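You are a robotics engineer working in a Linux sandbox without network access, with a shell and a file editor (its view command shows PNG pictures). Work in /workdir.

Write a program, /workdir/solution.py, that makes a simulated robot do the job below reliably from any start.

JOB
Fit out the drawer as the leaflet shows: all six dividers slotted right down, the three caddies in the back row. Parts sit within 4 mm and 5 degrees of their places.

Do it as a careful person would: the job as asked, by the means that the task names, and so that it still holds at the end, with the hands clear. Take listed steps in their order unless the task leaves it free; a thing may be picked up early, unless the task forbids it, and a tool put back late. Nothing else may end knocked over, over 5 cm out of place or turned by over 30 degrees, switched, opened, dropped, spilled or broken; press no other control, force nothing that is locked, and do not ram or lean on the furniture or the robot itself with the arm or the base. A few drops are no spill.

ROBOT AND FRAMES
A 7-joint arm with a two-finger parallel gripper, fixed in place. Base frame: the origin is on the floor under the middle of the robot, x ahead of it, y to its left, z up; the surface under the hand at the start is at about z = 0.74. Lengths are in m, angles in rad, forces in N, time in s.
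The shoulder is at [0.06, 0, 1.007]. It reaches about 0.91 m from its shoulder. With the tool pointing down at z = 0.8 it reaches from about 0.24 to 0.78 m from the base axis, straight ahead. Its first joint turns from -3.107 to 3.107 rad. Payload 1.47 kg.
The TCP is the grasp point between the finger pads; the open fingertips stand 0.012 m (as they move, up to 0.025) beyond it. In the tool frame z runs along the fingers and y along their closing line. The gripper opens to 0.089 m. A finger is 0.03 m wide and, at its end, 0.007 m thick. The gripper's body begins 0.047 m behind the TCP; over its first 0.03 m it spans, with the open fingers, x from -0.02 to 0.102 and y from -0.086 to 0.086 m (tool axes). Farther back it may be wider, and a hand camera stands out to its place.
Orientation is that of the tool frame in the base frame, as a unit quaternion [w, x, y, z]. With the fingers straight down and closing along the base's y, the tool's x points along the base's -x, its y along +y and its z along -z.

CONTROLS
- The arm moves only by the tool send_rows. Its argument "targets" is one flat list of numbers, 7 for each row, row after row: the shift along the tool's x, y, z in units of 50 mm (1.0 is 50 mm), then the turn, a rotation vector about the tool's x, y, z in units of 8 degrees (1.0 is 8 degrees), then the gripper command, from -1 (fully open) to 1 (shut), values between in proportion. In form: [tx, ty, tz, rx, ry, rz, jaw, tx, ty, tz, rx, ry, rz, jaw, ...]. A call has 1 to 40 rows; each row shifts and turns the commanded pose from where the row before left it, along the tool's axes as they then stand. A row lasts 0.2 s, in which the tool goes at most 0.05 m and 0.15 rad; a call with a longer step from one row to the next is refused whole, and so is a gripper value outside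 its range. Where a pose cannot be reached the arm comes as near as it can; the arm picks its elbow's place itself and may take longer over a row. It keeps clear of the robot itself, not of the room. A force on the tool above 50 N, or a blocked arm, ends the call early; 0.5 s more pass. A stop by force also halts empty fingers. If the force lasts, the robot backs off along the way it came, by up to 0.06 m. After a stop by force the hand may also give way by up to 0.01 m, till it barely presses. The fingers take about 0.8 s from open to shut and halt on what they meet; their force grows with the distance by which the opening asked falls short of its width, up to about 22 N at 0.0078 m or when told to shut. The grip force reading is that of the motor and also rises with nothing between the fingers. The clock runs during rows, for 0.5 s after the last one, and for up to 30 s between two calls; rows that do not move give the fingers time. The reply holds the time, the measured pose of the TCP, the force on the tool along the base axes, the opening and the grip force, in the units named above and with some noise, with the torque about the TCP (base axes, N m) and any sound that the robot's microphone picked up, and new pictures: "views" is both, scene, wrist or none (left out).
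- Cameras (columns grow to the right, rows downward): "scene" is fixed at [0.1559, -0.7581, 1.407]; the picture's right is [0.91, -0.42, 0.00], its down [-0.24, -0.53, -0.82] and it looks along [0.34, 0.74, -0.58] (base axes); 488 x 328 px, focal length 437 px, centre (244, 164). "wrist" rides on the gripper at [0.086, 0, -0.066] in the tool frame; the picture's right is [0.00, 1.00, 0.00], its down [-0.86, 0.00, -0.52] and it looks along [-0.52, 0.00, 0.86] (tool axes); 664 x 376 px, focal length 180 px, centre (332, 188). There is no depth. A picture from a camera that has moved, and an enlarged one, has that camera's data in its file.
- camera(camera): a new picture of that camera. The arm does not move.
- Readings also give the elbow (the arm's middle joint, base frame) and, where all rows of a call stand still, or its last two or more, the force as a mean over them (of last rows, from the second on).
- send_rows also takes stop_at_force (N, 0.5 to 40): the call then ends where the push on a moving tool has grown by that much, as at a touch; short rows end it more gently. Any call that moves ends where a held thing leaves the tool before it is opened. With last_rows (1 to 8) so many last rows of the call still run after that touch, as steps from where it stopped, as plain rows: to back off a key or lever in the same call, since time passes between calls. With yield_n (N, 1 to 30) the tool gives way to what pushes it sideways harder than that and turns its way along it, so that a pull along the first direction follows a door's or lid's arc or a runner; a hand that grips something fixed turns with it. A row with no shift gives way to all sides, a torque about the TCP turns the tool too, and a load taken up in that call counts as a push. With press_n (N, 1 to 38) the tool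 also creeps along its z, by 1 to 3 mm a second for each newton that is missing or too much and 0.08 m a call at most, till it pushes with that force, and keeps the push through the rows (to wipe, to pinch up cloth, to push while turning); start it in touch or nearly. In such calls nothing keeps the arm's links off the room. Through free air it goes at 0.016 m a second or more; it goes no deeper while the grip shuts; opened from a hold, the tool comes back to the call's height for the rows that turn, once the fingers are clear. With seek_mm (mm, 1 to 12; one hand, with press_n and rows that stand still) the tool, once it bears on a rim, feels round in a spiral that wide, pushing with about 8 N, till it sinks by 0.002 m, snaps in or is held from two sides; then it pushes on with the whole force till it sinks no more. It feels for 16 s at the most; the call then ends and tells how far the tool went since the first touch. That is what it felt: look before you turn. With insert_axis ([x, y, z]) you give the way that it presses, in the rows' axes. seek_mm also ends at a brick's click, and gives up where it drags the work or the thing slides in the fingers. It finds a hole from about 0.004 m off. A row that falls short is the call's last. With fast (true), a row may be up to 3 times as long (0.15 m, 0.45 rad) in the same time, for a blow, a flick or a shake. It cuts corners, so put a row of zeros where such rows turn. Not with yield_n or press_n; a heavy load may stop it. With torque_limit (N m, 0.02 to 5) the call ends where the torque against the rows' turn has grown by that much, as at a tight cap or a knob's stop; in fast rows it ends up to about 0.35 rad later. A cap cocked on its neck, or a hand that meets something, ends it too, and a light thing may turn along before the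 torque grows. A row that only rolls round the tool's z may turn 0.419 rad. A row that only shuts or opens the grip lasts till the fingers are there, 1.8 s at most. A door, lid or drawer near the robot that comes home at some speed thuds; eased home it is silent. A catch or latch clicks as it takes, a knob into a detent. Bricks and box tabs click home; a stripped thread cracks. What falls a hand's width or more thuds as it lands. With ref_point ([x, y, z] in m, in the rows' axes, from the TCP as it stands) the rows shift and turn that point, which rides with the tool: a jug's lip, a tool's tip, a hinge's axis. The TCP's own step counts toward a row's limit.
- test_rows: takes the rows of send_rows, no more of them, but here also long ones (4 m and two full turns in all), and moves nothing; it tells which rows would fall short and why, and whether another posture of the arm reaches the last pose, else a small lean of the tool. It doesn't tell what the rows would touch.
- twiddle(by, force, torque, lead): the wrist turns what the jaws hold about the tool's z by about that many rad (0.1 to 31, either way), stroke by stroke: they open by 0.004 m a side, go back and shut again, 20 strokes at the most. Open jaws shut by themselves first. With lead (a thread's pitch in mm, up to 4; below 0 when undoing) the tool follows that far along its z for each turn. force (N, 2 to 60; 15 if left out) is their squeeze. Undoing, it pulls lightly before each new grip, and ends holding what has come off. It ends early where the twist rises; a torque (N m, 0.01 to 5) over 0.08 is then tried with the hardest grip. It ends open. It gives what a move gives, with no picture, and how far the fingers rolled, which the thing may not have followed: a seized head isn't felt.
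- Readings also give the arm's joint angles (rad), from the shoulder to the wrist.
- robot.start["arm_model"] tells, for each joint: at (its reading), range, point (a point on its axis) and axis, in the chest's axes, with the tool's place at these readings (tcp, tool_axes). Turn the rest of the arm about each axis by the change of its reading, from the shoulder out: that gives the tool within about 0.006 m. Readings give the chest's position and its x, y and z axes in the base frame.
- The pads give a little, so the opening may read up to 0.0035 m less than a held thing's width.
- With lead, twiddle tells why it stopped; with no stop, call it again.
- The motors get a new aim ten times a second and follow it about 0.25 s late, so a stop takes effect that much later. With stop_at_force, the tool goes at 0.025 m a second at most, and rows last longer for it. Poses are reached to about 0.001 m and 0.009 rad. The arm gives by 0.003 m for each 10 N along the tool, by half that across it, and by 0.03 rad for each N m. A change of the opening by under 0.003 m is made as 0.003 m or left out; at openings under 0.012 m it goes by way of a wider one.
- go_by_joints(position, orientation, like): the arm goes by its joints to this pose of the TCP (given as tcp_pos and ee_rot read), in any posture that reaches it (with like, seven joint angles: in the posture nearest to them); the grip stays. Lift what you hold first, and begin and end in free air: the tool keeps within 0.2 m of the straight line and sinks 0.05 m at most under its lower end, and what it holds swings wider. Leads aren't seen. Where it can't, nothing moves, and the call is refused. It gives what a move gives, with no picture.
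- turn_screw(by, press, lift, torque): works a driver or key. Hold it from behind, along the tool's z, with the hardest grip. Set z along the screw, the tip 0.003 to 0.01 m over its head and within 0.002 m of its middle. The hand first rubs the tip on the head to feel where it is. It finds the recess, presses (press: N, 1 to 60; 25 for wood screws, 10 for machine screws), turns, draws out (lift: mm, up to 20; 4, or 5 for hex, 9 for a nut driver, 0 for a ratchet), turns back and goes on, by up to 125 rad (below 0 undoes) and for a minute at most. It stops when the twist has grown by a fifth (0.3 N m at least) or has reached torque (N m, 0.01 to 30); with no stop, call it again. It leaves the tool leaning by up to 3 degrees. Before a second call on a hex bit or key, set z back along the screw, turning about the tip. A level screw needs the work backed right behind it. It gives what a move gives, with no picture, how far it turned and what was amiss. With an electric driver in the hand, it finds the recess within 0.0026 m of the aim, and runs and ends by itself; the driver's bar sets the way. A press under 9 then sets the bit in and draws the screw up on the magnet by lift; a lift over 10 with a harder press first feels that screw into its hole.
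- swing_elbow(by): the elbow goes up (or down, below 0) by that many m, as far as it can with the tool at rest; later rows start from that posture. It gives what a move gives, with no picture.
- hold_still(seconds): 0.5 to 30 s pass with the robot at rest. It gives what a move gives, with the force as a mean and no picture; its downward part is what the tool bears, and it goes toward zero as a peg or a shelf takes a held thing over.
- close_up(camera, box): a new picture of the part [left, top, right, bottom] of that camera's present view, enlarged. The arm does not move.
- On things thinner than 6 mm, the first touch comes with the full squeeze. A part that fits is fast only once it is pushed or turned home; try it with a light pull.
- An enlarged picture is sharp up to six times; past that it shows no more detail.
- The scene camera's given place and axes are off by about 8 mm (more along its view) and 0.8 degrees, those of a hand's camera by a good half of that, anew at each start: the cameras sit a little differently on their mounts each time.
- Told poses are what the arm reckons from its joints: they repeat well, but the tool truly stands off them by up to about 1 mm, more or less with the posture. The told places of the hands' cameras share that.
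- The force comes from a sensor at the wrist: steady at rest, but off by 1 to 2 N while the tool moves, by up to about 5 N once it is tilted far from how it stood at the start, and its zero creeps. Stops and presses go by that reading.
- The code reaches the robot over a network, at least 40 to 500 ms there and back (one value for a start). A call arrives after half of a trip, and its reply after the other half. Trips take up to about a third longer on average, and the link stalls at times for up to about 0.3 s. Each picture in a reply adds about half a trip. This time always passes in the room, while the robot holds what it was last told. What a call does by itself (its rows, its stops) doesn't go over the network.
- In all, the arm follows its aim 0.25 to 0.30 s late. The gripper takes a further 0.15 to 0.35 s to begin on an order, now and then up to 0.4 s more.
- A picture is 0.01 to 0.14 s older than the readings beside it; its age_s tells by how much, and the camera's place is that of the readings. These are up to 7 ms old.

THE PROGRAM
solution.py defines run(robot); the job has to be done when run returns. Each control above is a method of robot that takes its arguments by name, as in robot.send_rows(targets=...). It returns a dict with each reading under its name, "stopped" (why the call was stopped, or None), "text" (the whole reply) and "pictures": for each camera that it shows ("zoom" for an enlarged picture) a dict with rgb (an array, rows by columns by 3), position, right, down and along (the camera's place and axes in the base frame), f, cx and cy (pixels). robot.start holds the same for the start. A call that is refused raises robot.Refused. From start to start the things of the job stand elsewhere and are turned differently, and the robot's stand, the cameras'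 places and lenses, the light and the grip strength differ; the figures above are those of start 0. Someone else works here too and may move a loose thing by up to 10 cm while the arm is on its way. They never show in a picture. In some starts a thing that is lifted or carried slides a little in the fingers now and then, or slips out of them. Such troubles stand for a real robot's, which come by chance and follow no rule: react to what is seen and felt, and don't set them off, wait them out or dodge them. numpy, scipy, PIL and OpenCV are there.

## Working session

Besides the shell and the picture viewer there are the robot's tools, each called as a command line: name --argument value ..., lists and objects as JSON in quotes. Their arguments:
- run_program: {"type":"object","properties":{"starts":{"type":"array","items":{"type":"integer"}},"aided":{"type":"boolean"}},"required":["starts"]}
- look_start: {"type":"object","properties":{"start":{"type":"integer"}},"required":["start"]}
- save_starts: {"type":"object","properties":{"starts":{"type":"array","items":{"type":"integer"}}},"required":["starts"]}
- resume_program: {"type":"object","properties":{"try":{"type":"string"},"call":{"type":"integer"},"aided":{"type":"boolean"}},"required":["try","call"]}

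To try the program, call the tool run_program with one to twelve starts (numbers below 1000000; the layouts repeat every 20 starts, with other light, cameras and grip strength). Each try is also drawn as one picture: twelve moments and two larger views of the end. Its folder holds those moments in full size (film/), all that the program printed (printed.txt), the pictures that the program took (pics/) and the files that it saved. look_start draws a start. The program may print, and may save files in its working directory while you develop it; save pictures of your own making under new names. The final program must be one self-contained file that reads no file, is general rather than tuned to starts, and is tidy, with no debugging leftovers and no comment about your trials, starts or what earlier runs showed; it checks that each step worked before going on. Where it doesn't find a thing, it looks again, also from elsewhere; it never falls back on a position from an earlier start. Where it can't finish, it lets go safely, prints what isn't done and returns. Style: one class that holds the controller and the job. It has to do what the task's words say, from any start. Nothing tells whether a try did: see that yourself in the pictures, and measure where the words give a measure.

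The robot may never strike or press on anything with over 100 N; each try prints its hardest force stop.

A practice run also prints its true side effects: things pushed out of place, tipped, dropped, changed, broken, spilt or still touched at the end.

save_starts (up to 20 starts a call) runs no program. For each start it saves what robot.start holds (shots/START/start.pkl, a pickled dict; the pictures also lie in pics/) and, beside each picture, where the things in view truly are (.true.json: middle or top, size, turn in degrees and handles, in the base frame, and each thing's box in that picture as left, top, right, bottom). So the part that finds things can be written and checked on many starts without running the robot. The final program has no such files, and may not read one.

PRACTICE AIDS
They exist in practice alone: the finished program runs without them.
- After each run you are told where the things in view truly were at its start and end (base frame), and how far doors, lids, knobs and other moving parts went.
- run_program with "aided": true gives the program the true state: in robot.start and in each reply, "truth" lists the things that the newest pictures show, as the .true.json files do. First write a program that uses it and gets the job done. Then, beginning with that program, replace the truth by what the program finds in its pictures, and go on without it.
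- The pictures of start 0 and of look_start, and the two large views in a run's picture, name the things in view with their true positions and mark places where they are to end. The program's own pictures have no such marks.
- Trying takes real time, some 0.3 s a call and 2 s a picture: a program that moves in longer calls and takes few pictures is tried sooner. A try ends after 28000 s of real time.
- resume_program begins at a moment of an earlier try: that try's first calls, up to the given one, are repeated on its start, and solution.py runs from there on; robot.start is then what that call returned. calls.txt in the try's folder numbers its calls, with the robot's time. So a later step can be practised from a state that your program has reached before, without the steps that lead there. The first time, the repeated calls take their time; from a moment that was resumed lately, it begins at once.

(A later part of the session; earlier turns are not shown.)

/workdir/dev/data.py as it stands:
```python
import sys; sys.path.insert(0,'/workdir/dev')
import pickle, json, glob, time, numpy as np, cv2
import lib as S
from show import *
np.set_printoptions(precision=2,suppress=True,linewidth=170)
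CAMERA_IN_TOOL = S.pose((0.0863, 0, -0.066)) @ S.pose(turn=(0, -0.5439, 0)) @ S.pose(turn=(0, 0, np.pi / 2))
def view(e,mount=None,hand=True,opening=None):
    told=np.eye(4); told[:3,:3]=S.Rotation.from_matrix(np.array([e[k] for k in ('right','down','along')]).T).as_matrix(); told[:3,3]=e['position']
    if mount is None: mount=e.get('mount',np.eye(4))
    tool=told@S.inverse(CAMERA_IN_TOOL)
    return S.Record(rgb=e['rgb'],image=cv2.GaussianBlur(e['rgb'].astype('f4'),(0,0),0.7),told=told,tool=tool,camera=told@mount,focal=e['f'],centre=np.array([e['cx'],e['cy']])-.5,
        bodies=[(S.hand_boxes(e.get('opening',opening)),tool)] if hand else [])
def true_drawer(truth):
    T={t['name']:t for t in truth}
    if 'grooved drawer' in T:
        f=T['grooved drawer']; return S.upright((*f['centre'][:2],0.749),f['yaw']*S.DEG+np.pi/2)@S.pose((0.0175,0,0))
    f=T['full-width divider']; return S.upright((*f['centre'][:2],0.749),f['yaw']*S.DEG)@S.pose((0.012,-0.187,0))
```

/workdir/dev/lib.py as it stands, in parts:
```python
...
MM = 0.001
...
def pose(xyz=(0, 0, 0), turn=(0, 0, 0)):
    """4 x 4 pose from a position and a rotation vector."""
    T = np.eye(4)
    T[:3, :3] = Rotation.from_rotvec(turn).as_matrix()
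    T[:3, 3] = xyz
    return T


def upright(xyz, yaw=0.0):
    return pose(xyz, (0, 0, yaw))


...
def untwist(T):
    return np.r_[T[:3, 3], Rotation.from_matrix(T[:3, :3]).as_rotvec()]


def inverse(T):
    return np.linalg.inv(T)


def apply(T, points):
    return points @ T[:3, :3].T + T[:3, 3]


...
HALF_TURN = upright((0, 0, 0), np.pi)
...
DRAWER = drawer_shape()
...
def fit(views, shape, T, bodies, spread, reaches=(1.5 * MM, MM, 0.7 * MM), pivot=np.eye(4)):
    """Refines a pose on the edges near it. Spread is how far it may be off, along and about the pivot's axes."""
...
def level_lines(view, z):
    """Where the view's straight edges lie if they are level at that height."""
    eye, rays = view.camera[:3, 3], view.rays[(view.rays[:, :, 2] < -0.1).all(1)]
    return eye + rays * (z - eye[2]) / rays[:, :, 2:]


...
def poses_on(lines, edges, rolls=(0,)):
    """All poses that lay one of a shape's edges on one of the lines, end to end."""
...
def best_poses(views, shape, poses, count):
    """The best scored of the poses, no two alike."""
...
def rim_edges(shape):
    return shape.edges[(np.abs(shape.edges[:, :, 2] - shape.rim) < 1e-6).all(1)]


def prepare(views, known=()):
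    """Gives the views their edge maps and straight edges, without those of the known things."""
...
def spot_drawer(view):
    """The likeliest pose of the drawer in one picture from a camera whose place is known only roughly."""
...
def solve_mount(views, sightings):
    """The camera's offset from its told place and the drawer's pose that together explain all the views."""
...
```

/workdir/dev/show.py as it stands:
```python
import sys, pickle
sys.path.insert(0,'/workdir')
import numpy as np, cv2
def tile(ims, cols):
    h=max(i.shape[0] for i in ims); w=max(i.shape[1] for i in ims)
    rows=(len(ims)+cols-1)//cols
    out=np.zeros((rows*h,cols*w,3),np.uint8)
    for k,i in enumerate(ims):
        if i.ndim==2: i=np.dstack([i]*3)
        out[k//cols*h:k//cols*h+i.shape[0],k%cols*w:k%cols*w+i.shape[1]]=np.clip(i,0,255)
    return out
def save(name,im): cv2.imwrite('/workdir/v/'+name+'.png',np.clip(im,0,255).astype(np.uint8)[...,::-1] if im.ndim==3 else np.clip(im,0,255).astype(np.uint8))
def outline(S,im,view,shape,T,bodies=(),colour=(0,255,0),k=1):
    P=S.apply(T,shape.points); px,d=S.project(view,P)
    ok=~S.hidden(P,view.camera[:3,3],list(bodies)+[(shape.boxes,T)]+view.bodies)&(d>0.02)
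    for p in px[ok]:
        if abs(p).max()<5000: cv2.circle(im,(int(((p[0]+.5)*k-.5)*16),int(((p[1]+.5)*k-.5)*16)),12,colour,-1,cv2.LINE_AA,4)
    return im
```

run_program --starts '[0,1,2,3,4,5,6,7,8,9,10,11]' --aided true

```text
start 0: the program ran to its end; ended at 49 s after 27 calls; force stops 0; side effects: none; picture: runs/016_start0/film.png
truly, at the start (base frame, m): long divider middle [0.45, 0.272, 0.777], turned 0.0 degrees; long divider middle [0.45, 0.232, 0.777], turned 0.0 degrees; full-width divider middle [0.45, 0.193, 0.777], turned 0.0 degrees; middle divider middle [0.45, -0.184, 0.777], turned 0.0 degrees; short divider middle [0.375, -0.219, 0.777], turned 0.0 degrees; short divider middle [0.525, -0.22, 0.777], turned 0.0 degrees; oak caddy middle [0.334, -0.278, 0.788], turned 0.0 degrees; oak caddy middle [0.45, -0.279, 0.788], turned 0.0 degrees; oak caddy middle [0.566, -0.279, 0.788], turned 0.0 degrees; grooved drawer middle [0.444, 0.005, 0.788], turned -90.0 degrees; parts board middle [0.45, -0.01, 0.751], turned -90.0 degrees; orange t-shirt middle [0.47, -0.445, 0.759], its own corners (two of the hem, then the upper outer ends) [[0.542, -0.399, 0.742], [0.561, -0.41, 0.742], [0.508, -0.495, 0.741], [0.534, -0.493, 0.742]], the middle of its top edge [0.375, -0.456, 0.761], 23% lying open
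truly, at the end (base frame, m): long divider middle [0.45, 0.272, 0.777], turned 0.0 degrees; long divider middle [0.45, 0.232, 0.777], turned 0.0 degrees; full-width divider middle [0.45, 0.193, 0.777], turned 0.0 degrees; middle divider middle [0.45, -0.184, 0.777], turned 0.0 degrees; short divider middle [0.375, -0.219, 0.777], turned 0.0 degrees; short divider middle [0.525, -0.22, 0.777], turned 0.0 degrees; oak caddy middle [0.334, -0.278, 0.788], turned 0.0 degrees; oak caddy middle [0.45, -0.279, 0.788], turned 0.0 degrees; oak caddy middle [0.566, -0.279, 0.788], turned 0.0 degrees; grooved drawer middle [0.444, 0.005, 0.788], turned -90.0 degrees; parts board middle [0.45, -0.01, 0.751], turned -90.0 degrees; orange t-shirt middle [0.47, -0.445, 0.759], its own corners (two of the hem, then the upper outer ends) [[0.542, -0.399, 0.742], [0.561, -0.41, 0.742], [0.508, -0.495, 0.741], [0.534, -0.493, 0.742]], the middle of its top edge [0.375, -0.456, 0.761], 23% lying open; drawer leaflet middle [0.876, -0.099, 0.873], turned -79.0 degrees
! cal [np.float64(0.97), np.float64(0.96), np.float64(1.0), np.float64(0.95)] 0.9679040989945862
! end: calls 27 pics 16 time 48.1 cpu 14

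start 1: the program ran to its end; ended at 52 s after 27 calls; force stops 0; side effects: none; picture: runs/016_start1/film.png
truly, at the start (base frame, m): long divider middle [0.267, 0.511, 0.777], turned 45.0 degrees; long divider middle [0.295, 0.483, 0.777], turned 45.0 degrees; full-width divider middle [0.323, 0.454, 0.777], turned 45.0 degrees; middle divider middle [0.59, 0.188, 0.777], turned 45.0 degrees; short divider middle [0.562, 0.11, 0.777], turned 45.0 degrees; short divider middle [0.668, 0.216, 0.777], turned 45.0 degrees; oak caddy middle [0.575, 0.039, 0.788], turned 45.0 degrees; oak caddy middle [0.657, 0.122, 0.788], turned 45.0 degrees; oak caddy middle [0.738, 0.204, 0.788], turned 45.0 degrees; grooved drawer middle [0.451, 0.318, 0.788], turned -45.0 degrees; parts board middle [0.467, 0.311, 0.751], turned -45.0 degrees
truly, at the end (base frame, m): long divider middle [0.267, 0.511, 0.777], turned 45.0 degrees; long divider middle [0.295, 0.483, 0.777], turned 45.0 degrees; full-width divider middle [0.323, 0.454, 0.777], turned 45.0 degrees; middle divider middle [0.59, 0.188, 0.777], turned 45.0 degrees; short divider middle [0.562, 0.11, 0.777], turned 45.0 degrees; short divider middle [0.668, 0.216, 0.777], turned 45.0 degrees; oak caddy middle [0.575, 0.039, 0.788], turned 45.0 degrees; oak caddy middle [0.657, 0.122, 0.788], turned 45.0 degrees; oak caddy middle [0.738, 0.204, 0.788], turned 45.0 degrees; grooved drawer middle [0.451, 0.318, 0.788], turned -45.0 degrees; parts board middle [0.467, 0.311, 0.751], turned -45.0 degrees; orange t-shirt middle [0.789, 0.018, 0.759], its own corners (two of the hem, then the upper outer ends) [[0.807, 0.101, 0.742], [0.828, 0.107, 0.742], [0.851, 0.009, 0.741], [0.868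, 0.029, 0.742]], the middle of its top edge [0.729, -0.057, 0.761], 23% lying open; drawer leaflet middle [0.833, 0.504, 0.873], turned -48.0 degrees
! cal [np.float64(0.93), np.float64(0.93), np.float64(0.96), np.float64(0.92)] 0.9537275064267352
! end: calls 27 pics 16 time 51.1 cpu 13

start 2: the program ran to its end; ended at 55 s after 27 calls; force stops 0; side effects: none; picture: runs/016_start2/film.png
truly, at the start (base frame, m): long divider middle [0.196, 0.582, 0.777], turned 45.0 degrees; long divider middle [0.224, 0.553, 0.777], turned 45.0 degrees; full-width divider middle [0.253, 0.525, 0.777], turned 45.0 degrees; middle divider middle [0.519, 0.259, 0.777], turned 45.0 degrees; short divider middle [0.491, 0.181, 0.777], turned 45.0 degrees; short divider middle [0.597, 0.287, 0.777], turned 45.0 degrees; oak caddy middle [0.504, 0.11, 0.788], turned 45.0 degrees; oak caddy middle [0.586, 0.192, 0.788], turned 45.0 degrees; oak caddy middle [0.668, 0.274, 0.788], turned 45.0 degrees; orange t-shirt middle [0.718, 0.089, 0.759], its own corners (two of the hem, then the upper outer ends) [[0.736, 0.172, 0.742], [0.757, 0.178, 0.742], [0.78, 0.08, 0.741], [0.797, 0.1, 0.742]], the middle of its top edge [0.658, 0.014, 0.761], 23% lying open
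truly, at the end (base frame, m): long divider middle [0.196, 0.582, 0.777], turned 45.0 degrees; long divider middle [0.224, 0.553, 0.777], turned 45.0 degrees; full-width divider middle [0.253, 0.525, 0.777], turned 45.0 degrees; middle divider middle [0.519, 0.259, 0.777], turned 45.0 degrees; short divider middle [0.491, 0.181, 0.777], turned 45.0 degrees; short divider middle [0.597, 0.287, 0.777], turned 45.0 degrees; oak caddy middle [0.504, 0.11, 0.788], turned 45.0 degrees; oak caddy middle [0.586, 0.192, 0.788], turned 45.0 degrees; oak caddy middle [0.668, 0.274, 0.788], turned 45.0 degrees; grooved drawer middle [0.38, 0.388, 0.788], turned -45.0 degrees; parts board middle [0.396, 0.382, 0.751], turned -45.0 degrees; orange t-shirt middle [0.718, 0.089, 0.759], its own corners (two of the hem, then the upper outer ends) [[0.736, 0.172, 0.742], [0.757, 0.178, 0.742], [0.78, 0.08, 0.741], [0.797, 0.1, 0.742]], the middle of its top edge [0.658, 0.014, 0.761], 23% lying open; drawer leaflet middle [0.624, 0.631, 0.873], turned -36.0 degrees
! cal [np.float64(0.97), np.float64(0.94), np.float64(0.98), np.float64(0.97)] 0.9687852576156449
! end: calls 27 pics 16 time 54.1 cpu 16

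start 3: the program ran to its end; ended at 43 s after 27 calls; force stops 0; side effects: none; picture: runs/016_start3/film.png
truly, at the start (base frame, m): long divider middle [0.161, 0.617, 0.777], turned 45.0 degrees; long divider middle [0.189, 0.589, 0.777], turned 45.0 degrees; full-width divider middle [0.217, 0.56, 0.777], turned 45.0 degrees; middle divider middle [0.484, 0.294, 0.777], turned 45.0 degrees; short divider middle [0.456, 0.216, 0.777], turned 45.0 degrees; short divider middle [0.562, 0.322, 0.777], turned 45.0 degrees; oak caddy middle [0.468, 0.145, 0.788], turned 45.0 degrees; oak caddy middle [0.55, 0.228, 0.788], turned 45.0 degrees; oak caddy middle [0.632, 0.31, 0.788], turned 45.0 degrees; grooved drawer middle [0.345, 0.424, 0.788], turned -45.0 degrees; orange t-shirt middle [0.683, 0.124, 0.759], its own corners (two of the hem, then the upper outer ends) [[0.701, 0.207, 0.742], [0.722, 0.213, 0.742], [0.744, 0.115, 0.741], [0.761, 0.135, 0.742]], the middle of its top edge [0.623, 0.049, 0.761], 23% lying open
truly, at the end (base frame, m): long divider middle [0.161, 0.617, 0.777], turned 45.0 degrees; long divider middle [0.189, 0.589, 0.777], turned 45.0 degrees; full-width divider middle [0.217, 0.56, 0.777], turned 45.0 degrees; middle divider middle [0.484, 0.294, 0.777], turned 45.0 degrees; short divider middle [0.456, 0.216, 0.777], turned 45.0 degrees; short divider middle [0.562, 0.322, 0.777], turned 45.0 degrees; oak caddy middle [0.468, 0.145, 0.788], turned 45.0 degrees; oak caddy middle [0.55, 0.228, 0.788], turned 45.0 degrees; oak caddy middle [0.632, 0.31, 0.788], turned 45.0 degrees; grooved drawer middle [0.345, 0.424, 0.788], turned -45.0 degrees; parts board middle [0.36, 0.417, 0.751], turned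 -45.0 degrees; orange t-shirt middle [0.683, 0.124, 0.759], its own corners (two of the hem, then the upper outer ends) [[0.701, 0.207, 0.742], [0.722, 0.213, 0.742], [0.744, 0.115, 0.741], [0.761, 0.135, 0.742]], the middle of its top edge [0.623, 0.049, 0.761], 23% lying open; drawer leaflet middle [0.622, 0.637, 0.873], turned -39.0 degrees
! cal [np.float64(0.93), np.float64(0.94), np.float64(0.98), np.float64(0.88)] 0.9462450592885375
! end: calls 27 pics 16 time 42.3 cpu 13

start 4: the program ran to its end; ended at 51 s after 27 calls; force stops 0; side effects: none; picture: runs/016_start4/film.png
truly, at the start (base frame, m): long divider middle [0.196, 0.582, 0.777], turned 45.0 degrees; long divider middle [0.224, 0.553, 0.777], turned 45.0 degrees; full-width divider middle [0.253, 0.525, 0.777], turned 45.0 degrees; middle divider middle [0.519, 0.259, 0.777], turned 45.0 degrees; short divider middle [0.491, 0.181, 0.777], turned 45.0 degrees; short divider middle [0.597, 0.287, 0.777], turned 45.0 degrees; oak caddy middle [0.504, 0.11, 0.788], turned 45.0 degrees; oak caddy middle [0.586, 0.192, 0.788], turned 45.0 degrees; oak caddy middle [0.668, 0.274, 0.788], turned 45.0 degrees
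truly, at the end (base frame, m): long divider middle [0.196, 0.582, 0.777], turned 45.0 degrees; long divider middle [0.224, 0.553, 0.777], turned 45.0 degrees; full-width divider middle [0.253, 0.525, 0.777], turned 45.0 degrees; middle divider middle [0.519, 0.259, 0.777], turned 45.0 degrees; short divider middle [0.491, 0.181, 0.777], turned 45.0 degrees; short divider middle [0.597, 0.287, 0.777], turned 45.0 degrees; oak caddy middle [0.504, 0.11, 0.788], turned 45.0 degrees; oak caddy middle [0.586, 0.192, 0.788], turned 45.0 degrees; oak caddy middle [0.668, 0.274, 0.788], turned 45.0 degrees; grooved drawer middle [0.38, 0.388, 0.788], turned -45.0 degrees; parts board middle [0.396, 0.382, 0.751], turned -45.0 degrees; orange t-shirt middle [0.718, 0.089, 0.759], its own corners (two of the hem, then the upper outer ends) [[0.736, 0.172, 0.742], [0.757, 0.178, 0.742], [0.78, 0.08, 0.741], [0.797, 0.1, 0.742]], the middle of its top edge [0.658, 0.014, 0.761], 23% lying open; drawer leaflet middle [0.706, 0.579, 0.873], turned -33.0 degrees
! cal [np.float64(0.93), np.float64(0.87), np.float64(0.96), np.float64(0.88)] 0.9233770840723661
! end: calls 27 pics 16 time 50.1 cpu 14

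start 5: the program ran to its end; ended at 50 s after 27 calls; force stops 0; side effects: none; picture: runs/016_start5/film.png
truly, at the start (base frame, m): long divider middle [0.4, 0.272, 0.777], turned 0.0 degrees; long divider middle [0.4, 0.232, 0.777], turned 0.0 degrees; full-width divider middle [0.4, 0.192, 0.777], turned 0.0 degrees; middle divider middle [0.4, -0.185, 0.777], turned 0.0 degrees; short divider middle [0.325, -0.22, 0.777], turned 0.0 degrees; short divider middle [0.475, -0.22, 0.777], turned 0.0 degrees; oak caddy middle [0.284, -0.279, 0.788], turned 0.0 degrees; oak caddy middle [0.4, -0.279, 0.788], turned 0.0 degrees; oak caddy middle [0.516, -0.279, 0.788], turned 0.0 degrees; grooved drawer middle [0.394, 0.005, 0.788], turned -90.0 degrees; parts board middle [0.4, -0.01, 0.751], turned -90.0 degrees; drawer leaflet middle [0.735, -0.089, 0.873], turned -87.0 degrees
truly, at the end (base frame, m): long divider middle [0.4, 0.272, 0.777], turned 0.0 degrees; long divider middle [0.4, 0.232, 0.777], turned 0.0 degrees; full-width divider middle [0.4, 0.192, 0.777], turned 0.0 degrees; middle divider middle [0.4, -0.185, 0.777], turned 0.0 degrees; short divider middle [0.325, -0.22, 0.777], turned 0.0 degrees; short divider middle [0.475, -0.22, 0.777], turned 0.0 degrees; oak caddy middle [0.284, -0.279, 0.788], turned 0.0 degrees; oak caddy middle [0.4, -0.279, 0.788], turned 0.0 degrees; oak caddy middle [0.516, -0.279, 0.788], turned 0.0 degrees; grooved drawer middle [0.394, 0.005, 0.788], turned -90.0 degrees; parts board middle [0.4, -0.01, 0.751], turned -90.0 degrees; drawer leaflet middle [0.735, -0.089, 0.873], turned -87.0 degrees; orange t-shirt middle [0.42, -0.445, 0.759], its own corners (two of the hem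, then the upper outer ends) [[0.492, -0.399, 0.742], [0.511, -0.41, 0.742], [0.458, -0.495, 0.741], [0.484, -0.493, 0.742]], the middle of its top edge [0.325, -0.456, 0.761], 23% lying open
! cal [np.float64(0.94), np.float64(0.95), np.float64(0.99), np.float64(0.95)] 0.9670239076669415
! end: calls 27 pics 16 time 49.0 cpu 14

start 6: the program ran to its end; ended at 48 s after 27 calls; force stops 0; side effects: none; picture: runs/016_start6/film.png
truly, at the start (base frame, m): long divider middle [0.4, 0.272, 0.777], turned 0.0 degrees; long divider middle [0.4, 0.232, 0.777], turned 0.0 degrees; full-width divider middle [0.4, 0.192, 0.777], turned 0.0 degrees; middle divider middle [0.4, -0.185, 0.777], turned 0.0 degrees; short divider middle [0.325, -0.22, 0.777], turned 0.0 degrees; short divider middle [0.475, -0.22, 0.777], turned 0.0 degrees; oak caddy middle [0.284, -0.279, 0.788], turned 0.0 degrees; oak caddy middle [0.4, -0.279, 0.788], turned 0.0 degrees; oak caddy middle [0.516, -0.279, 0.788], turned 0.0 degrees; grooved drawer middle [0.394, 0.005, 0.788], turned -90.0 degrees; parts board middle [0.4, -0.01, 0.751], turned -90.0 degrees; orange t-shirt middle [0.42, -0.445, 0.759], its own corners (two of the hem, then the upper outer ends) [[0.492, -0.399, 0.742], [0.511, -0.41, 0.742], [0.458, -0.495, 0.741], [0.484, -0.493, 0.742]], the middle of its top edge [0.325, -0.456, 0.761], 23% lying open
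truly, at the end (base frame, m): long divider middle [0.4, 0.272, 0.777], turned 0.0 degrees; long divider middle [0.4, 0.232, 0.777], turned 0.0 degrees; full-width divider middle [0.4, 0.192, 0.777], turned 0.0 degrees; middle divider middle [0.4, -0.185, 0.777], turned 0.0 degrees; short divider middle [0.325, -0.22, 0.777], turned 0.0 degrees; short divider middle [0.475, -0.22, 0.777], turned 0.0 degrees; oak caddy middle [0.284, -0.279, 0.788], turned 0.0 degrees; oak caddy middle [0.4, -0.279, 0.788], turned 0.0 degrees; oak caddy middle [0.516, -0.279, 0.788], turned 0.0 degrees; grooved drawer middle [0.394, 0.005, 0.788], turned -90.0 degrees; parts board middle [0.4, -0.01, 0.751], turned -90.0 degrees; orange t-shirt middle [0.42, -0.445, 0.759], its own corners (two of the hem, then the upper outer ends) [[0.492, -0.399, 0.742], [0.511, -0.41, 0.742], [0.458, -0.495, 0.741], [0.484, -0.493, 0.742]], the middle of its top edge [0.325, -0.456, 0.761], 23% lying open; drawer leaflet middle [0.817, -0.03, 0.873], turned -94.0 degrees
! cal [np.float64(0.94), np.float64(0.9), np.float64(0.99), np.float64(0.9)] 0.9444225463145447
! end: calls 27 pics 16 time 47.0 cpu 13

start 7: the program ran to its end; ended at 54 s after 27 calls; force stops 0; side effects: none; picture: runs/016_start7/film.png
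truly, at the start (base frame, m): long divider middle [0.337, 0.511, 0.777], turned 45.0 degrees; long divider middle [0.366, 0.483, 0.777], turned 45.0 degrees; full-width divider middle [0.394, 0.454, 0.777], turned 45.0 degrees; middle divider middle [0.661, 0.188, 0.777], turned 45.0 degrees; short divider middle [0.632, 0.11, 0.777], turned 45.0 degrees; short divider middle [0.738, 0.216, 0.777], turned 45.0 degrees; oak caddy middle [0.645, 0.04, 0.788], turned 45.0 degrees; oak caddy middle [0.727, 0.122, 0.788], turned 45.0 degrees; oak caddy middle [0.809, 0.204, 0.788], turned 45.0 degrees; grooved drawer middle [0.522, 0.318, 0.788], turned -45.0 degrees; parts board middle [0.537, 0.311, 0.751], turned -45.0 degrees
truly, at the end (base frame, m): long divider middle [0.337, 0.511, 0.777], turned 45.0 degrees; long divider middle [0.366, 0.483, 0.777], turned 45.0 degrees; full-width divider middle [0.394, 0.454, 0.777], turned 45.0 degrees; middle divider middle [0.661, 0.188, 0.777], turned 45.0 degrees; short divider middle [0.632, 0.11, 0.777], turned 45.0 degrees; short divider middle [0.738, 0.216, 0.777], turned 45.0 degrees; oak caddy middle [0.645, 0.04, 0.788], turned 45.0 degrees; oak caddy middle [0.727, 0.122, 0.788], turned 45.0 degrees; oak caddy middle [0.809, 0.204, 0.788], turned 45.0 degrees; grooved drawer middle [0.522, 0.318, 0.788], turned -45.0 degrees; parts board middle [0.537, 0.311, 0.751], turned -45.0 degrees; orange t-shirt middle [0.86, 0.018, 0.759], its own corners (two of the hem, then the upper outer ends) [[0.877, 0.101, 0.742], [0.899, 0.107, 0.742], [0.921, 0.009, 0.741], [0.938, 0.029, 0.742]], the middle of its top edge [0.8, -0.057, 0.761], 23% lying open; drawer leaflet middle [0.846, 0.59, 0.873], turned -42.0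 degrees
! cal [np.float64(0.98), np.float64(0.89), np.float64(0.99), np.float64(0.95)] 0.9576302962129734
! end: calls 27 pics 16 time 52.8 cpu 13

start 8: the program ran to its end; ended at 44 s after 27 calls; force stops 0; side effects: none; picture: runs/016_start8/film.png
truly, at the start (base frame, m): long divider middle [0.161, 0.546, 0.777], turned 45.0 degrees; long divider middle [0.189, 0.518, 0.777], turned 45.0 degrees; full-width divider middle [0.217, 0.49, 0.777], turned 45.0 degrees; middle divider middle [0.484, 0.223, 0.777], turned 45.0 degrees; short divider middle [0.456, 0.145, 0.777], turned 45.0 degrees; short divider middle [0.562, 0.252, 0.777], turned 45.0 degrees; oak caddy middle [0.468, 0.075, 0.788], turned 45.0 degrees; oak caddy middle [0.55, 0.157, 0.788], turned 45.0 degrees; oak caddy middle [0.632, 0.239, 0.788], turned 45.0 degrees; grooved drawer middle [0.345, 0.353, 0.788], turned -45.0 degrees; parts board middle [0.36, 0.347, 0.751], turned -45.0 degrees; orange t-shirt middle [0.065, 0.671, 0.757], its own corners (two of the hem, then the upper outer ends) [[0.006, 0.553, 0.742], [-0.044, 0.547, 0.742], [-0.017, 0.691, 0.741], [-0.038, 0.673, 0.741]], the middle of its top edge [0.159, 0.735, 0.742], 25% lying open
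truly, at the end (base frame, m): long divider middle [0.161, 0.546, 0.777], turned 45.0 degrees; long divider middle [0.189, 0.518, 0.777], turned 45.0 degrees; full-width divider middle [0.217, 0.49, 0.777], turned 45.0 degrees; middle divider middle [0.484, 0.223, 0.777], turned 45.0 degrees; short divider middle [0.456, 0.145, 0.777], turned 45.0 degrees; short divider middle [0.562, 0.252, 0.777], turned 45.0 degrees; oak caddy middle [0.468, 0.075, 0.788], turned 45.0 degrees; oak caddy middle [0.55, 0.157, 0.788], turned 45.0 degrees; oak caddy middle [0.632, 0.239, 0.788], turned 45.0 degrees; grooved drawer middle [0.345, 0.353, 0.788], turned -45.0 degrees; parts board middle [0.36, 0.347, 0.751], turned -45.0 degrees; orange t-shirt middle [0.683, 0.053, 0.759], its own corners (two of the hem, then the upper outer ends) [[0.701, 0.136, 0.742], [0.722, 0.142, 0.742], [0.744, 0.045, 0.741], [0.761, 0.065, 0.742]], the middle of its top edge [0.623, -0.022, 0.761], 23% lying open; drawer leaflet middle [0.684, 0.505, 0.873], turned -47.0 degrees
! cal [np.float64(0.97), np.float64(0.95), np.float64(0.98), np.float64(0.96)] 0.9721305463879721
! end: calls 27 pics 16 time 44.0 cpu 15

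start 9: the program ran to its end; ended at 50 s after 27 calls; force stops 0; side effects: none; picture: runs/016_start9/film.png
truly, at the start (base frame, m): long divider middle [0.45, 0.222, 0.777], turned 0.0 degrees; long divider middle [0.45, 0.182, 0.777], turned 0.0 degrees; full-width divider middle [0.45, 0.142, 0.777], turned 0.0 degrees; middle divider middle [0.45, -0.235, 0.777], turned 0.0 degrees; short divider middle [0.375, -0.27, 0.777], turned 0.0 degrees; short divider middle [0.525, -0.27, 0.777], turned 0.0 degrees; oak caddy middle [0.334, -0.329, 0.788], turned 0.0 degrees; oak caddy middle [0.45, -0.329, 0.788], turned 0.0 degrees; oak caddy middle [0.566, -0.329, 0.788], turned 0.0 degrees; orange t-shirt middle [0.47, -0.495, 0.759], its own corners (two of the hem, then the upper outer ends) [[0.542, -0.449, 0.742], [0.561, -0.46, 0.742], [0.508, -0.545, 0.741], [0.534, -0.543, 0.742]], the middle of its top edge [0.375, -0.506, 0.761], 23% lying open; grooved drawer middle [0.443, -0.045, 0.788], turned -90.0 degrees; parts board middle [0.45, -0.06, 0.751], turned -90.0 degrees
truly, at the end (base frame, m): long divider middle [0.45, 0.222, 0.777], turned 0.0 degrees; long divider middle [0.45, 0.182, 0.777], turned 0.0 degrees; full-width divider middle [0.45, 0.142, 0.777], turned 0.0 degrees; middle divider middle [0.45, -0.235, 0.777], turned 0.0 degrees; short divider middle [0.375, -0.27, 0.777], turned 0.0 degrees; short divider middle [0.525, -0.27, 0.777], turned 0.0 degrees; oak caddy middle [0.334, -0.329, 0.788], turned 0.0 degrees; oak caddy middle [0.45, -0.329, 0.788], turned 0.0 degrees; oak caddy middle [0.566, -0.329, 0.788], turned 0.0 degrees; grooved drawer middle [0.443, -0.045, 0.788], turned -90.0 degrees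; parts board middle [0.45, -0.06, 0.751], turned -90.0 degrees; drawer leaflet middle [0.783, -0.154, 0.873], turned -81.0 degrees; orange t-shirt middle [0.47, -0.495, 0.759], its own corners (two of the hem, then the upper outer ends) [[0.542, -0.449, 0.742], [0.561, -0.46, 0.742], [0.508, -0.545, 0.741], [0.534, -0.543, 0.742]], the middle of its top edge [0.375, -0.506, 0.761], 23% lying open
! cal [np.float64(0.94), np.float64(0.93), np.float64(0.97), np.float64(0.92)] 0.9475488515598217
! end: calls 27 pics 16 time 48.9 cpu 15

start 10: the program ran to its end; ended at 57 s after 27 calls; force stops 0; side effects: none; picture: runs/016_start10/film.png
truly, at the start (base frame, m): long divider middle [0.231, 0.617, 0.777], turned 45.0 degrees; long divider middle [0.26, 0.589, 0.777], turned 45.0 degrees; full-width divider middle [0.288, 0.56, 0.777], turned 45.0 degrees; middle divider middle [0.555, 0.294, 0.777], turned 45.0 degrees; short divider middle [0.526, 0.216, 0.777], turned 45.0 degrees; short divider middle [0.632, 0.322, 0.777], turned 45.0 degrees; oak caddy middle [0.539, 0.146, 0.788], turned 45.0 degrees; oak caddy middle [0.621, 0.228, 0.788], turned 45.0 degrees; oak caddy middle [0.703, 0.31, 0.788], turned 45.0 degrees; grooved drawer middle [0.416, 0.424, 0.788], turned -45.0 degrees
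truly, at the end (base frame, m): long divider middle [0.231, 0.617, 0.777], turned 45.0 degrees; long divider middle [0.26, 0.589, 0.777], turned 45.0 degrees; full-width divider middle [0.288, 0.56, 0.777], turned 45.0 degrees; middle divider middle [0.555, 0.294, 0.777], turned 45.0 degrees; short divider middle [0.526, 0.216, 0.777], turned 45.0 degrees; short divider middle [0.632, 0.322, 0.777], turned 45.0 degrees; oak caddy middle [0.539, 0.146, 0.788], turned 45.0 degrees; oak caddy middle [0.621, 0.228, 0.788], turned 45.0 degrees; oak caddy middle [0.703, 0.31, 0.788], turned 45.0 degrees; grooved drawer middle [0.416, 0.424, 0.788], turned -45.0 degrees; parts board middle [0.431, 0.417, 0.751], turned -45.0 degrees; orange t-shirt middle [0.754, 0.124, 0.759], its own corners (two of the hem, then the upper outer ends) [[0.771, 0.207, 0.742], [0.793, 0.213, 0.742], [0.815, 0.115, 0.741], [0.832, 0.136, 0.742]], the middle of its top edge [0.693, 0.049, 0.761], 23% lying open; drawer leaflet middle [0.685, 0.643, 0.873], turned -46.0 degrees
! cal [np.float64(0.93), np.float64(0.9), np.float64(0.95), np.float64(0.93)] 0.9512009149828441
! end: calls 27 pics 16 time 55.8 cpu 13

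start 11: the program ran to its end; ended at 54 s after 27 calls; force stops 0; side effects: none; picture: runs/016_start11/film.png
truly, at the start (base frame, m): long divider middle [0.196, 0.582, 0.777], turned 45.0 degrees; long divider middle [0.224, 0.553, 0.777], turned 45.0 degrees; full-width divider middle [0.253, 0.525, 0.777], turned 45.0 degrees; middle divider middle [0.519, 0.259, 0.777], turned 45.0 degrees; short divider middle [0.491, 0.181, 0.777], turned 45.0 degrees; short divider middle [0.597, 0.287, 0.777], turned 45.0 degrees; oak caddy middle [0.504, 0.11, 0.788], turned 45.0 degrees; oak caddy middle [0.586, 0.192, 0.788], turned 45.0 degrees; oak caddy middle [0.668, 0.274, 0.788], turned 45.0 degrees; grooved drawer middle [0.38, 0.388, 0.788], turned -45.0 degrees; parts board middle [0.396, 0.382, 0.751], turned -45.0 degrees
truly, at the end (base frame, m): long divider middle [0.196, 0.582, 0.777], turned 45.0 degrees; long divider middle [0.224, 0.553, 0.777], turned 45.0 degrees; full-width divider middle [0.253, 0.525, 0.777], turned 45.0 degrees; middle divider middle [0.519, 0.259, 0.777], turned 45.0 degrees; short divider middle [0.491, 0.181, 0.777], turned 45.0 degrees; short divider middle [0.597, 0.287, 0.777], turned 45.0 degrees; oak caddy middle [0.504, 0.11, 0.788], turned 45.0 degrees; oak caddy middle [0.586, 0.192, 0.788], turned 45.0 degrees; oak caddy middle [0.668, 0.274, 0.788], turned 45.0 degrees; grooved drawer middle [0.38, 0.388, 0.788], turned -45.0 degrees; parts board middle [0.396, 0.382, 0.751], turned -45.0 degrees; orange t-shirt middle [0.718, 0.089, 0.759], its own corners (two of the hem, then the upper outer ends) [[0.736, 0.172, 0.742], [0.757, 0.178, 0.742], [0.78, 0.08, 0.741], [0.797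, 0.1, 0.742]], the middle of its top edge [0.658, 0.014, 0.761], 23% lying open; drawer leaflet middle [0.716, 0.565, 0.873], turned -41.0 degrees
! cal [np.float64(0.96), np.float64(0.94), np.float64(0.95), np.float64(0.95)] 0.9670414889492052
! end: calls 27 pics 16 time 52.5 cpu 14
```

```bash
cd /workdir/dev; cat >> data.py <<'E'
def load(f):
    L=pickle.load(open(f if f.endswith('pkl') else f'/workdir/runs/{f}/log.pkl','rb'))
    for e in L:
        if 'jpg' in e: e['rgb']=cv2.imdecode(e['jpg'],1)
    return L
SH={'long divider':S.LONG,'full-width divider':S.FULL,'middle divider':S.MIDDLE,'short divider':S.SHORT,'oak caddy':S.CADDY}
def true_parts(truth):
    return [(SH[t['name']],S.upright((*t['centre'][:2],0.749),t['yaw']*S.DEG+(t['name']=='oak caddy')*np.pi/2)) for t in truth if t['name'] in SH]
E
cat >> lib.py <<'E'


def bodies_of(things):
    return [(thing.shape.boxes, thing.pose) for thing in things]


def inside(points, bodies, margin=0.0):
    """Which points lie in one of the bodies, grown by the margin."""
    result = np.zeros(len(points), bool)
    for boxes, T in bodies:
        local = apply(inverse(T), points)[:, None]
        result |= ((local > boxes[:, :, 0] - margin) & (local < boxes[:, :, 1] + margin)).all(2).any(1)
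    return result


def refine(views, shape, T, known, spread):
    """Pulls a rough pose on to the edges, trying a cut end at either end."""
    centre = pose((0, 0, shape.height / 2))
    T = fit(views, shape, T, bodies_of(known), spread, (3 * MM, 2 * MM), centre).pose
    fits = [fit(views, shape, T @ turn, bodies_of(known), spread, (1.5 * MM, MM), centre)
            for turn in [np.eye(4)] + [HALF_TURN] * shape.cut_end]
    return max(fits, key=lambda found: found.merit)


def find_standing(views, wanted, known, level):
    """Those of the wanted shapes that stand on that level in the views, the surest first."""
    wanted, found = list(wanted), []
    while wanted:
        prepare(views, known + found)
        fits = []
        for shape in {shape.name: shape for shape in wanted}.values():
            lines = np.concatenate([level_lines(view, level + shape.rim) for view in views])
            poses = poses_on(lines, rim_edges(shape))
            fits += [refine(views, shape, T, known + found, STANDING) for T in best_poses(views, shape, poses, 5)]
        before = len(found)
        for part in sorted(fits, key=lambda part: -part.merit):
            part = fit(views, part.shape, part.pose, bodies_of(known + found), STANDING, (MM,))
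            clash = inside(apply(part.pose, part.shape.points), bodies_of(known + found), -MM / 2).any() or \
                inside(apply(part.pose, part.shape.boxes.mean(2)), bodies_of(known + found), 2 * MM).any()
            part.ok = any(part.shape is shape for shape in wanted) and not clash
            TRY.append((len(found), part))
            if part.ok and part.support > 0.62 and part.count > 60:
                wanted = [shape for k, shape in enumerate(wanted) if k != [s.name for s in wanted].index(part.shape.name)]
                found.append(part)
        if len(found) == before:
            break
    return found


TRY = []
STANDING = (0.01, 0.01, 0.001, 0.002, 0.002, 0.05)
E
cat > t3.py <<'E'
from data import *
for s in map(int,sys.argv[2:]):
    L=load(f'016_start{s}'); D=L[-1]['drawer']; k=int(sys.argv[1])
    tp=true_parts([t for e in L[4:5]+L[10:11] for t in e['truth']])
    known=[S.Record(shape=S.DRAWER,pose=D)]; wanted=[sh for sh,_ in S.STEPS]
    for side in (0,1):
        V=[view(e) for e in L[4+6*side+k:10+6*side:2]]
        t=time.time(); S.TRY.clear()
        F=S.find_standing(V,wanted,known,D[2,3])
        def err(f):
            c=[(S.untwist(S.inverse(T)@f.pose)) for sh,T in tp if sh is f.shape]; e=min(c,key=lambda e:np.hypot(*e[:2]))
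            return '%s %.1f%s %.2f/%d'%(f.shape.name[:3],np.hypot(*e[:2])*1000,'F' if f.shape.cut_end and abs(e[5])>1 else '',f.support,f.count)
        print(s,side,V[0].image.shape[:2],int(V[0].focal),'%.0fs'%(time.time()-t),' | '.join(map(err,F)),' REJ',err(max([p for n,p in S.TRY if p.ok and all(p is not f for f in F)],key=lambda p:p.support*(p.count>60),default=F[0])))
        known+=F
        for f in F: wanted.pop([w.name for w in wanted].index(f.shape.name))
E
(python t3.py 1 0 1 2 3 > /tmp/a.txt &  python t3.py 0 0 1 2 3 > /tmp/b.txt; wait); cat /tmp/a.txt /tmp/b.txt
```

```text
0 0 (376, 664) 315 6s lon 0.8 0.87/611 | lon 0.7 0.88/589 | ful 1.7 0.88/507  REJ sho 579.1F 0.40/123
0 1 (376, 664) 315 3s cad 1.0 0.89/610 | cad 0.6 0.86/448 | cad 1.0 0.80/407 | sho 1.1 0.88/261 | mid 0.7 0.75/309 | sho 0.4 0.85/214  REJ cad 1.0 0.89/610
1 0 (376, 664) 308 8s lon 0.1 0.89/636 | lon 0.6 0.86/560 | ful 0.5 0.87/500 | mid 2.1F 0.96/74  REJ sho 626.7F 0.33/105
1 1 (376, 664) 308 2s cad 1.9 0.87/593 | cad 1.3 0.81/454 | cad 2.1 0.79/406 | sho 1.0 0.86/255 | sho 0.9 0.79/210  REJ cad 1.9 0.87/593
2 0 (376, 664) 312 7s lon 0.7 0.90/653 | lon 0.8 0.89/598 | ful 0.4 0.85/488  REJ cad 643.0 0.32/216
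2 1 (376, 664) 312 5s cad 1.0 0.85/580 | cad 0.7 0.87/403 | cad 1.1 0.82/432 | sho 1.4 0.92/273 | mid 1.7 0.80/340 | sho 1.0 0.82/189  REJ cad 1.0 0.85/580
3 0 (376, 664) 297 7s ful 1.1 0.76/432 | lon 3.1 0.62/452 | lon 1.0 0.62/425  REJ cad 7.2 0.67/2
3 1 (376, 664) 297 5s cad 0.7 0.73/317 | mid 3.3 0.69/298  REJ sho 1.4 0.59/126
0 0 (376, 664) 180 14s ful 1.6 0.95/545 | lon 0.8 0.85/570 | cad 2.4 0.76/247 | cad 1.2 0.74/233 | lon 0.9 0.87/607 | mid 2.0F 0.97/154 | sho 1.4 0.96/132  REJ cad 5.2 0.49/17
0 1 (376, 664) 180 3s cad 1.0 0.88/459 | sho 0.5 0.87/219  REJ cad 1.0 0.88/459
1 0 (376, 664) 180 8s lon 0.2 0.88/624 | lon 0.5 0.80/518 | ful 0.4 0.82/470 | cad 2.9 0.66/298 | cad 2.3 0.63/220 | mid 2.4F 0.98/256 | cad 3.3 0.74/132  REJ sho 974.4 0.60/70
1 1 (376, 664) 180 1s sho 1.0 0.87/256 | sho 0.6 0.81/219  REJ sho 1.0 0.87/256
2 0 (376, 664) 180 11s lon 0.7 0.89/647 | lon 0.8 0.89/594 | ful 0.5 0.83/474 | cad 3.0 0.76/306 | mid 2.1 0.99/200 | cad 3.5 0.87/249 | sho 2.1 0.91/136  REJ sho 207.6F 0.59/111
2 1 (376, 664) 180 3s cad 0.7 0.85/393 | sho 0.9 0.77/178  REJ cad 0.7 0.85/393
3 0 (376, 664) 180 15s ful 1.1 0.84/541 | lon 0.7 0.65/448 | cad 5.4 0.63/245 | lon 2.9 0.73/531 | mid 4.0F 0.78/102 | sho 4.7 0.63/84 | cad 7.2 0.65/67  REJ cad 7.1 0.51/87
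3 1 (376, 664) 180 3s cad 0.5 0.68/300 | sho 1.4 0.70/150  REJ cad 0.5 0.68/300
```

```bash
cd /workdir/dev; cat > t4.py <<'E'
from data import *
s=int(sys.argv[1])
L=load(f'016_start{s}'); D=L[-1]['drawer']
tp=true_parts([t for e in L[4:5]+L[10:11] for t in e['truth']])
ims=[]
for e in L[5::2]:
    v=view(e); im=e['rgb'].copy()
    B=[(S.DRAWER.boxes,D)]+[(sh.boxes,T) for sh,T in tp]
    f=S.fit([v],S.DRAWER,D,[],(0.01,0.01,0.005,0.002,0.002,0.05),(0.003,0.002,0.001))
    print(S.untwist(S.inverse(D)@f.pose)*1000,f.support,f.count, e['age_s'])
    outline(S,im,v,S.DRAWER,D,[],(0,255,255))
    ims.append(im)
save('p_raw',tile(ims,3))
E
python t4.py 3; python t4.py 7;python t4.py 3 >/dev/null
```

```text
[ 2.18  0.71 -0.31 -0.03 -0.04 -0.58] 0.967741935483871 240 0.041
[ 2.3  -0.43  0.41 -0.12 -0.29 -0.18] 0.9680511182108626 303 0.029
[ 0.78  0.42  0.85 -0.06 -0.1  -2.32] 0.44814814814814813 121 0.03
[-2.46  1.72 -0.2  -0.29 -0.05  1.03] 0.9197530864197531 298 0.035
[-1.44  0.51 -0.47 -0.02  0.21  0.63] 0.7432835820895523 249 0.037
[-2.27  0.48 -0.8   0.71  0.13  0.51] 0.958656330749354 371 0.025
[-0.65 -0.05  0.31 -0.01  0.22 -0.99] 0.8354838709677419 259 0.111
[-0.47 -0.11 -0.04 -0.29  0.07  0.01] 0.9847328244274809 387 0.123
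[-1.    0.3  -0.4  -0.06  0.16 -0.49] 0.945054945054945 344 0.104
[ 0.49 -0.52 -0.18 -0.19  0.13  0.12] 0.9691629955947136 220 0.111
[ 0.99 -0.1  -0.95  0.25 -0.17  0.92] 0.8994082840236687 304 0.12
[ 0.34 -0.19 -0.27  0.6  -0.18  0.68] 0.9781420765027322 358 0.125
```

View /workdir/v/p_raw.png

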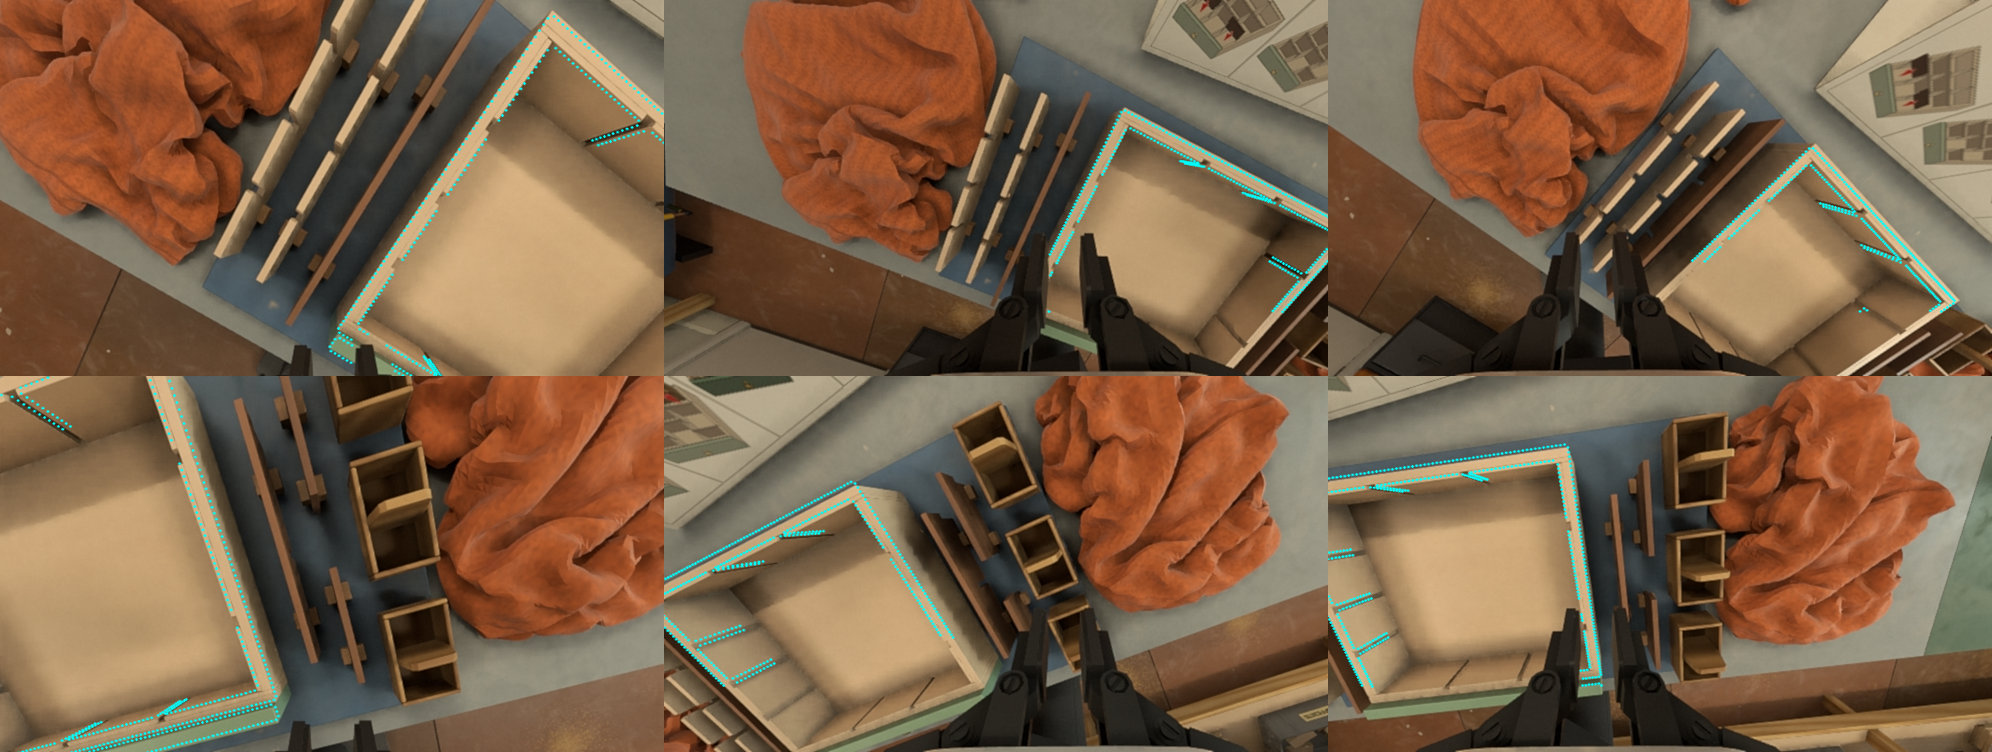

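```bash
cd /workdir/dev; cat > t5.py <<'E'
from data import *
for s in map(int,sys.argv[1:]):
    L=load(f'016_start{s}'); tr=true_drawer(L[0]['truth'])
    V=[view(e,np.eye(4)) for e in L[:4]+L[4::2]]
    F=[S.spot_drawer(v) for v in V]
    print(s,np.array([x.support for x in F]),[x.count for x in F])
    for ids in (range(10),(0,1,2,3,4,7),(0,1,2,3)):
        for v in V: v.camera=v.told
        m,D,q=S.solve_mount([V[i] for i in ids],[F[i] for i in ids])
        for v in V: v.camera=v.told@m
        per=[S.untwist(S.inverse(D)@S.fit([v],S.DRAWER,D,[],(0.01,0.01,0.0005,0.001,0.001,0.05),(.003,.002,.001)).pose)[[0,1,5]]*1000 for v in V]
        print('   q %.2f'%q,'mount',S.untwist(m)*1000,'D',S.untwist(S.inverse(tr)@D)*1000,'per',np.abs(per).max(0))
E
(python t5.py 3 10 0 > /tmp/a.txt &  python t5.py 8 11 7 > /tmp/b.txt; wait); cat /tmp/a.txt /tmp/b.txt
```

```text
3 [0.93 0.94 0.98 0.88 0.93 0.93 0.91 0.88 0.9  0.89] [716, 643, 435, 667, 519, 382, 301, 656, 372, 482]
   q 0.90 mount [ 0.95  1.44 -9.7   5.08 -3.09  8.11] D [-0.46  0.55 -1.05  0.59  0.71  2.04] per [0.28 0.81 1.33]
   q 0.91 mount [  0.73   0.93 -10.08   3.1   -2.24   7.11] D [-0.56  0.53 -0.91 -0.87  2.86  3.27] per [0.98 0.75 1.49]
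   q 0.95 mount [ -0.42   0.89 -10.11   2.52   2.8   -3.41] D [-0.42  0.39 -0.54 -1.7   0.05 14.39] per [2.7  1.81 4.34]
10 [0.93 0.9  0.95 0.93 0.9  0.81 0.85 0.79 0.9  0.86] [707, 677, 473, 705, 634, 361, 303, 576, 359, 449]
   q 0.89 mount [-1.3   1.25 -5.88 -4.78  6.   -0.38] D [ 0.47  1.86 -0.42  0.74 -0.77  3.82] per [0.25 0.74 1.02]
   q 0.90 mount [-1.16  1.02 -6.06 -5.8   5.54 -0.33] D [ 0.44  1.84 -0.33  0.82  0.57  3.5 ] per [0.21 0.76 1.23]
   q 0.95 mount [-2.73  0.93 -6.2  -6.43 11.84 -8.11] D [ 0.38  1.84 -0.11 -0.67 -0.01 12.62] per [2.86 1.05 1.57]
0 [0.97 0.96 1.   0.95 0.94 0.96 0.97 0.93 0.95 0.93] [738, 709, 438, 711, 553, 406, 312, 585, 314, 430]
   q 0.96 mount [-0.74  5.96  4.97  2.22  1.44  1.26] D [-0.25  0.27 -1.92 -0.02  0.65  0.41] per [0.22 0.43 0.65]
   q 0.96 mount [-0.87  5.68  4.79  1.    1.83  1.33] D [-0.32  0.28 -1.83 -0.41  1.55  0.5 ] per [0.28 0.5  0.51]
   q 0.97 mount [-0.66  5.73  4.67  0.7   1.04  1.37] D [-0.36  0.27 -1.78  0.29  1.5   0.29] per [0.38 0.49 0.44]
8 [0.97 0.95 0.98 0.96 0.95 0.96 0.96 0.92 0.9  0.96] [721, 680, 405, 706, 536, 392, 309, 637, 325, 486]
   q 0.95 mount [-1.99  0.41  7.16  4.76  4.13  4.37] D [-0.17 -0.29 -0.33 -1.23  2.45  0.96] per [0.27 0.34 1.11]
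   q 0.96 mount [-2.03  0.37  7.17  4.65  4.25  4.22] D [-0.19 -0.3  -0.36 -1.65  2.3   1.12] per [0.34 0.42 1.04]
   q 0.97 mount [-1.96  0.27  7.21  4.44  3.96  4.24] D [-0.14 -0.3  -0.3  -1.23  1.38  1.02] per [0.32 0.44 0.86]
11 [0.96 0.94 0.95 0.95 0.95 0.93 0.93 0.67 0.8  0.72] [714, 700, 424, 710, 593, 405, 315, 504, 320, 370]
   q 0.95 mount [ -0.82  -1.77 -12.72  -3.14  -9.45   2.64] D [ 1.65  0.47 -0.42 -0.86 -1.65  0.92] per [0.17 0.36 0.96]
   q 0.95 mount [ -0.87  -1.49 -12.63  -2.18  -9.33   2.95] D [ 1.68  0.45 -0.47 -1.28 -2.23  0.54] per [0.26 0.45 1.14]
   q 0.97 mount [ -0.51  -1.48 -12.64  -2.1  -11.16   8.18] D [ 1.75  0.52 -0.43 -0.06 -2.41 -4.7 ] per [2.08 0.82 0.84]
7 [0.98 0.89 0.99 0.95 0.88 0.95 0.89 0.92 0.89 0.89] [749, 666, 450, 676, 575, 508, 351, 560, 315, 385]
   q 0.94 mount [  2.86  -1.4   -4.45  -2.65   1.92 -10.34] D [ 0.73  0.29 -0.85 -0.53  1.32  0.4 ] per [0.25 0.3  1.56]
   q 0.94 mount [  2.95  -1.12  -4.27  -1.42   1.66 -10.47] D [ 0.77  0.33 -0.98 -0.06  0.54  0.49] per [0.23 0.32 1.88]
   q 0.96 mount [ 3.21 -1.41 -4.27 -2.3   0.41 -7.39] D [ 0.9   0.33 -0.79  0.24 -0.16 -2.72] per [1.16 0.52 1.42]
```

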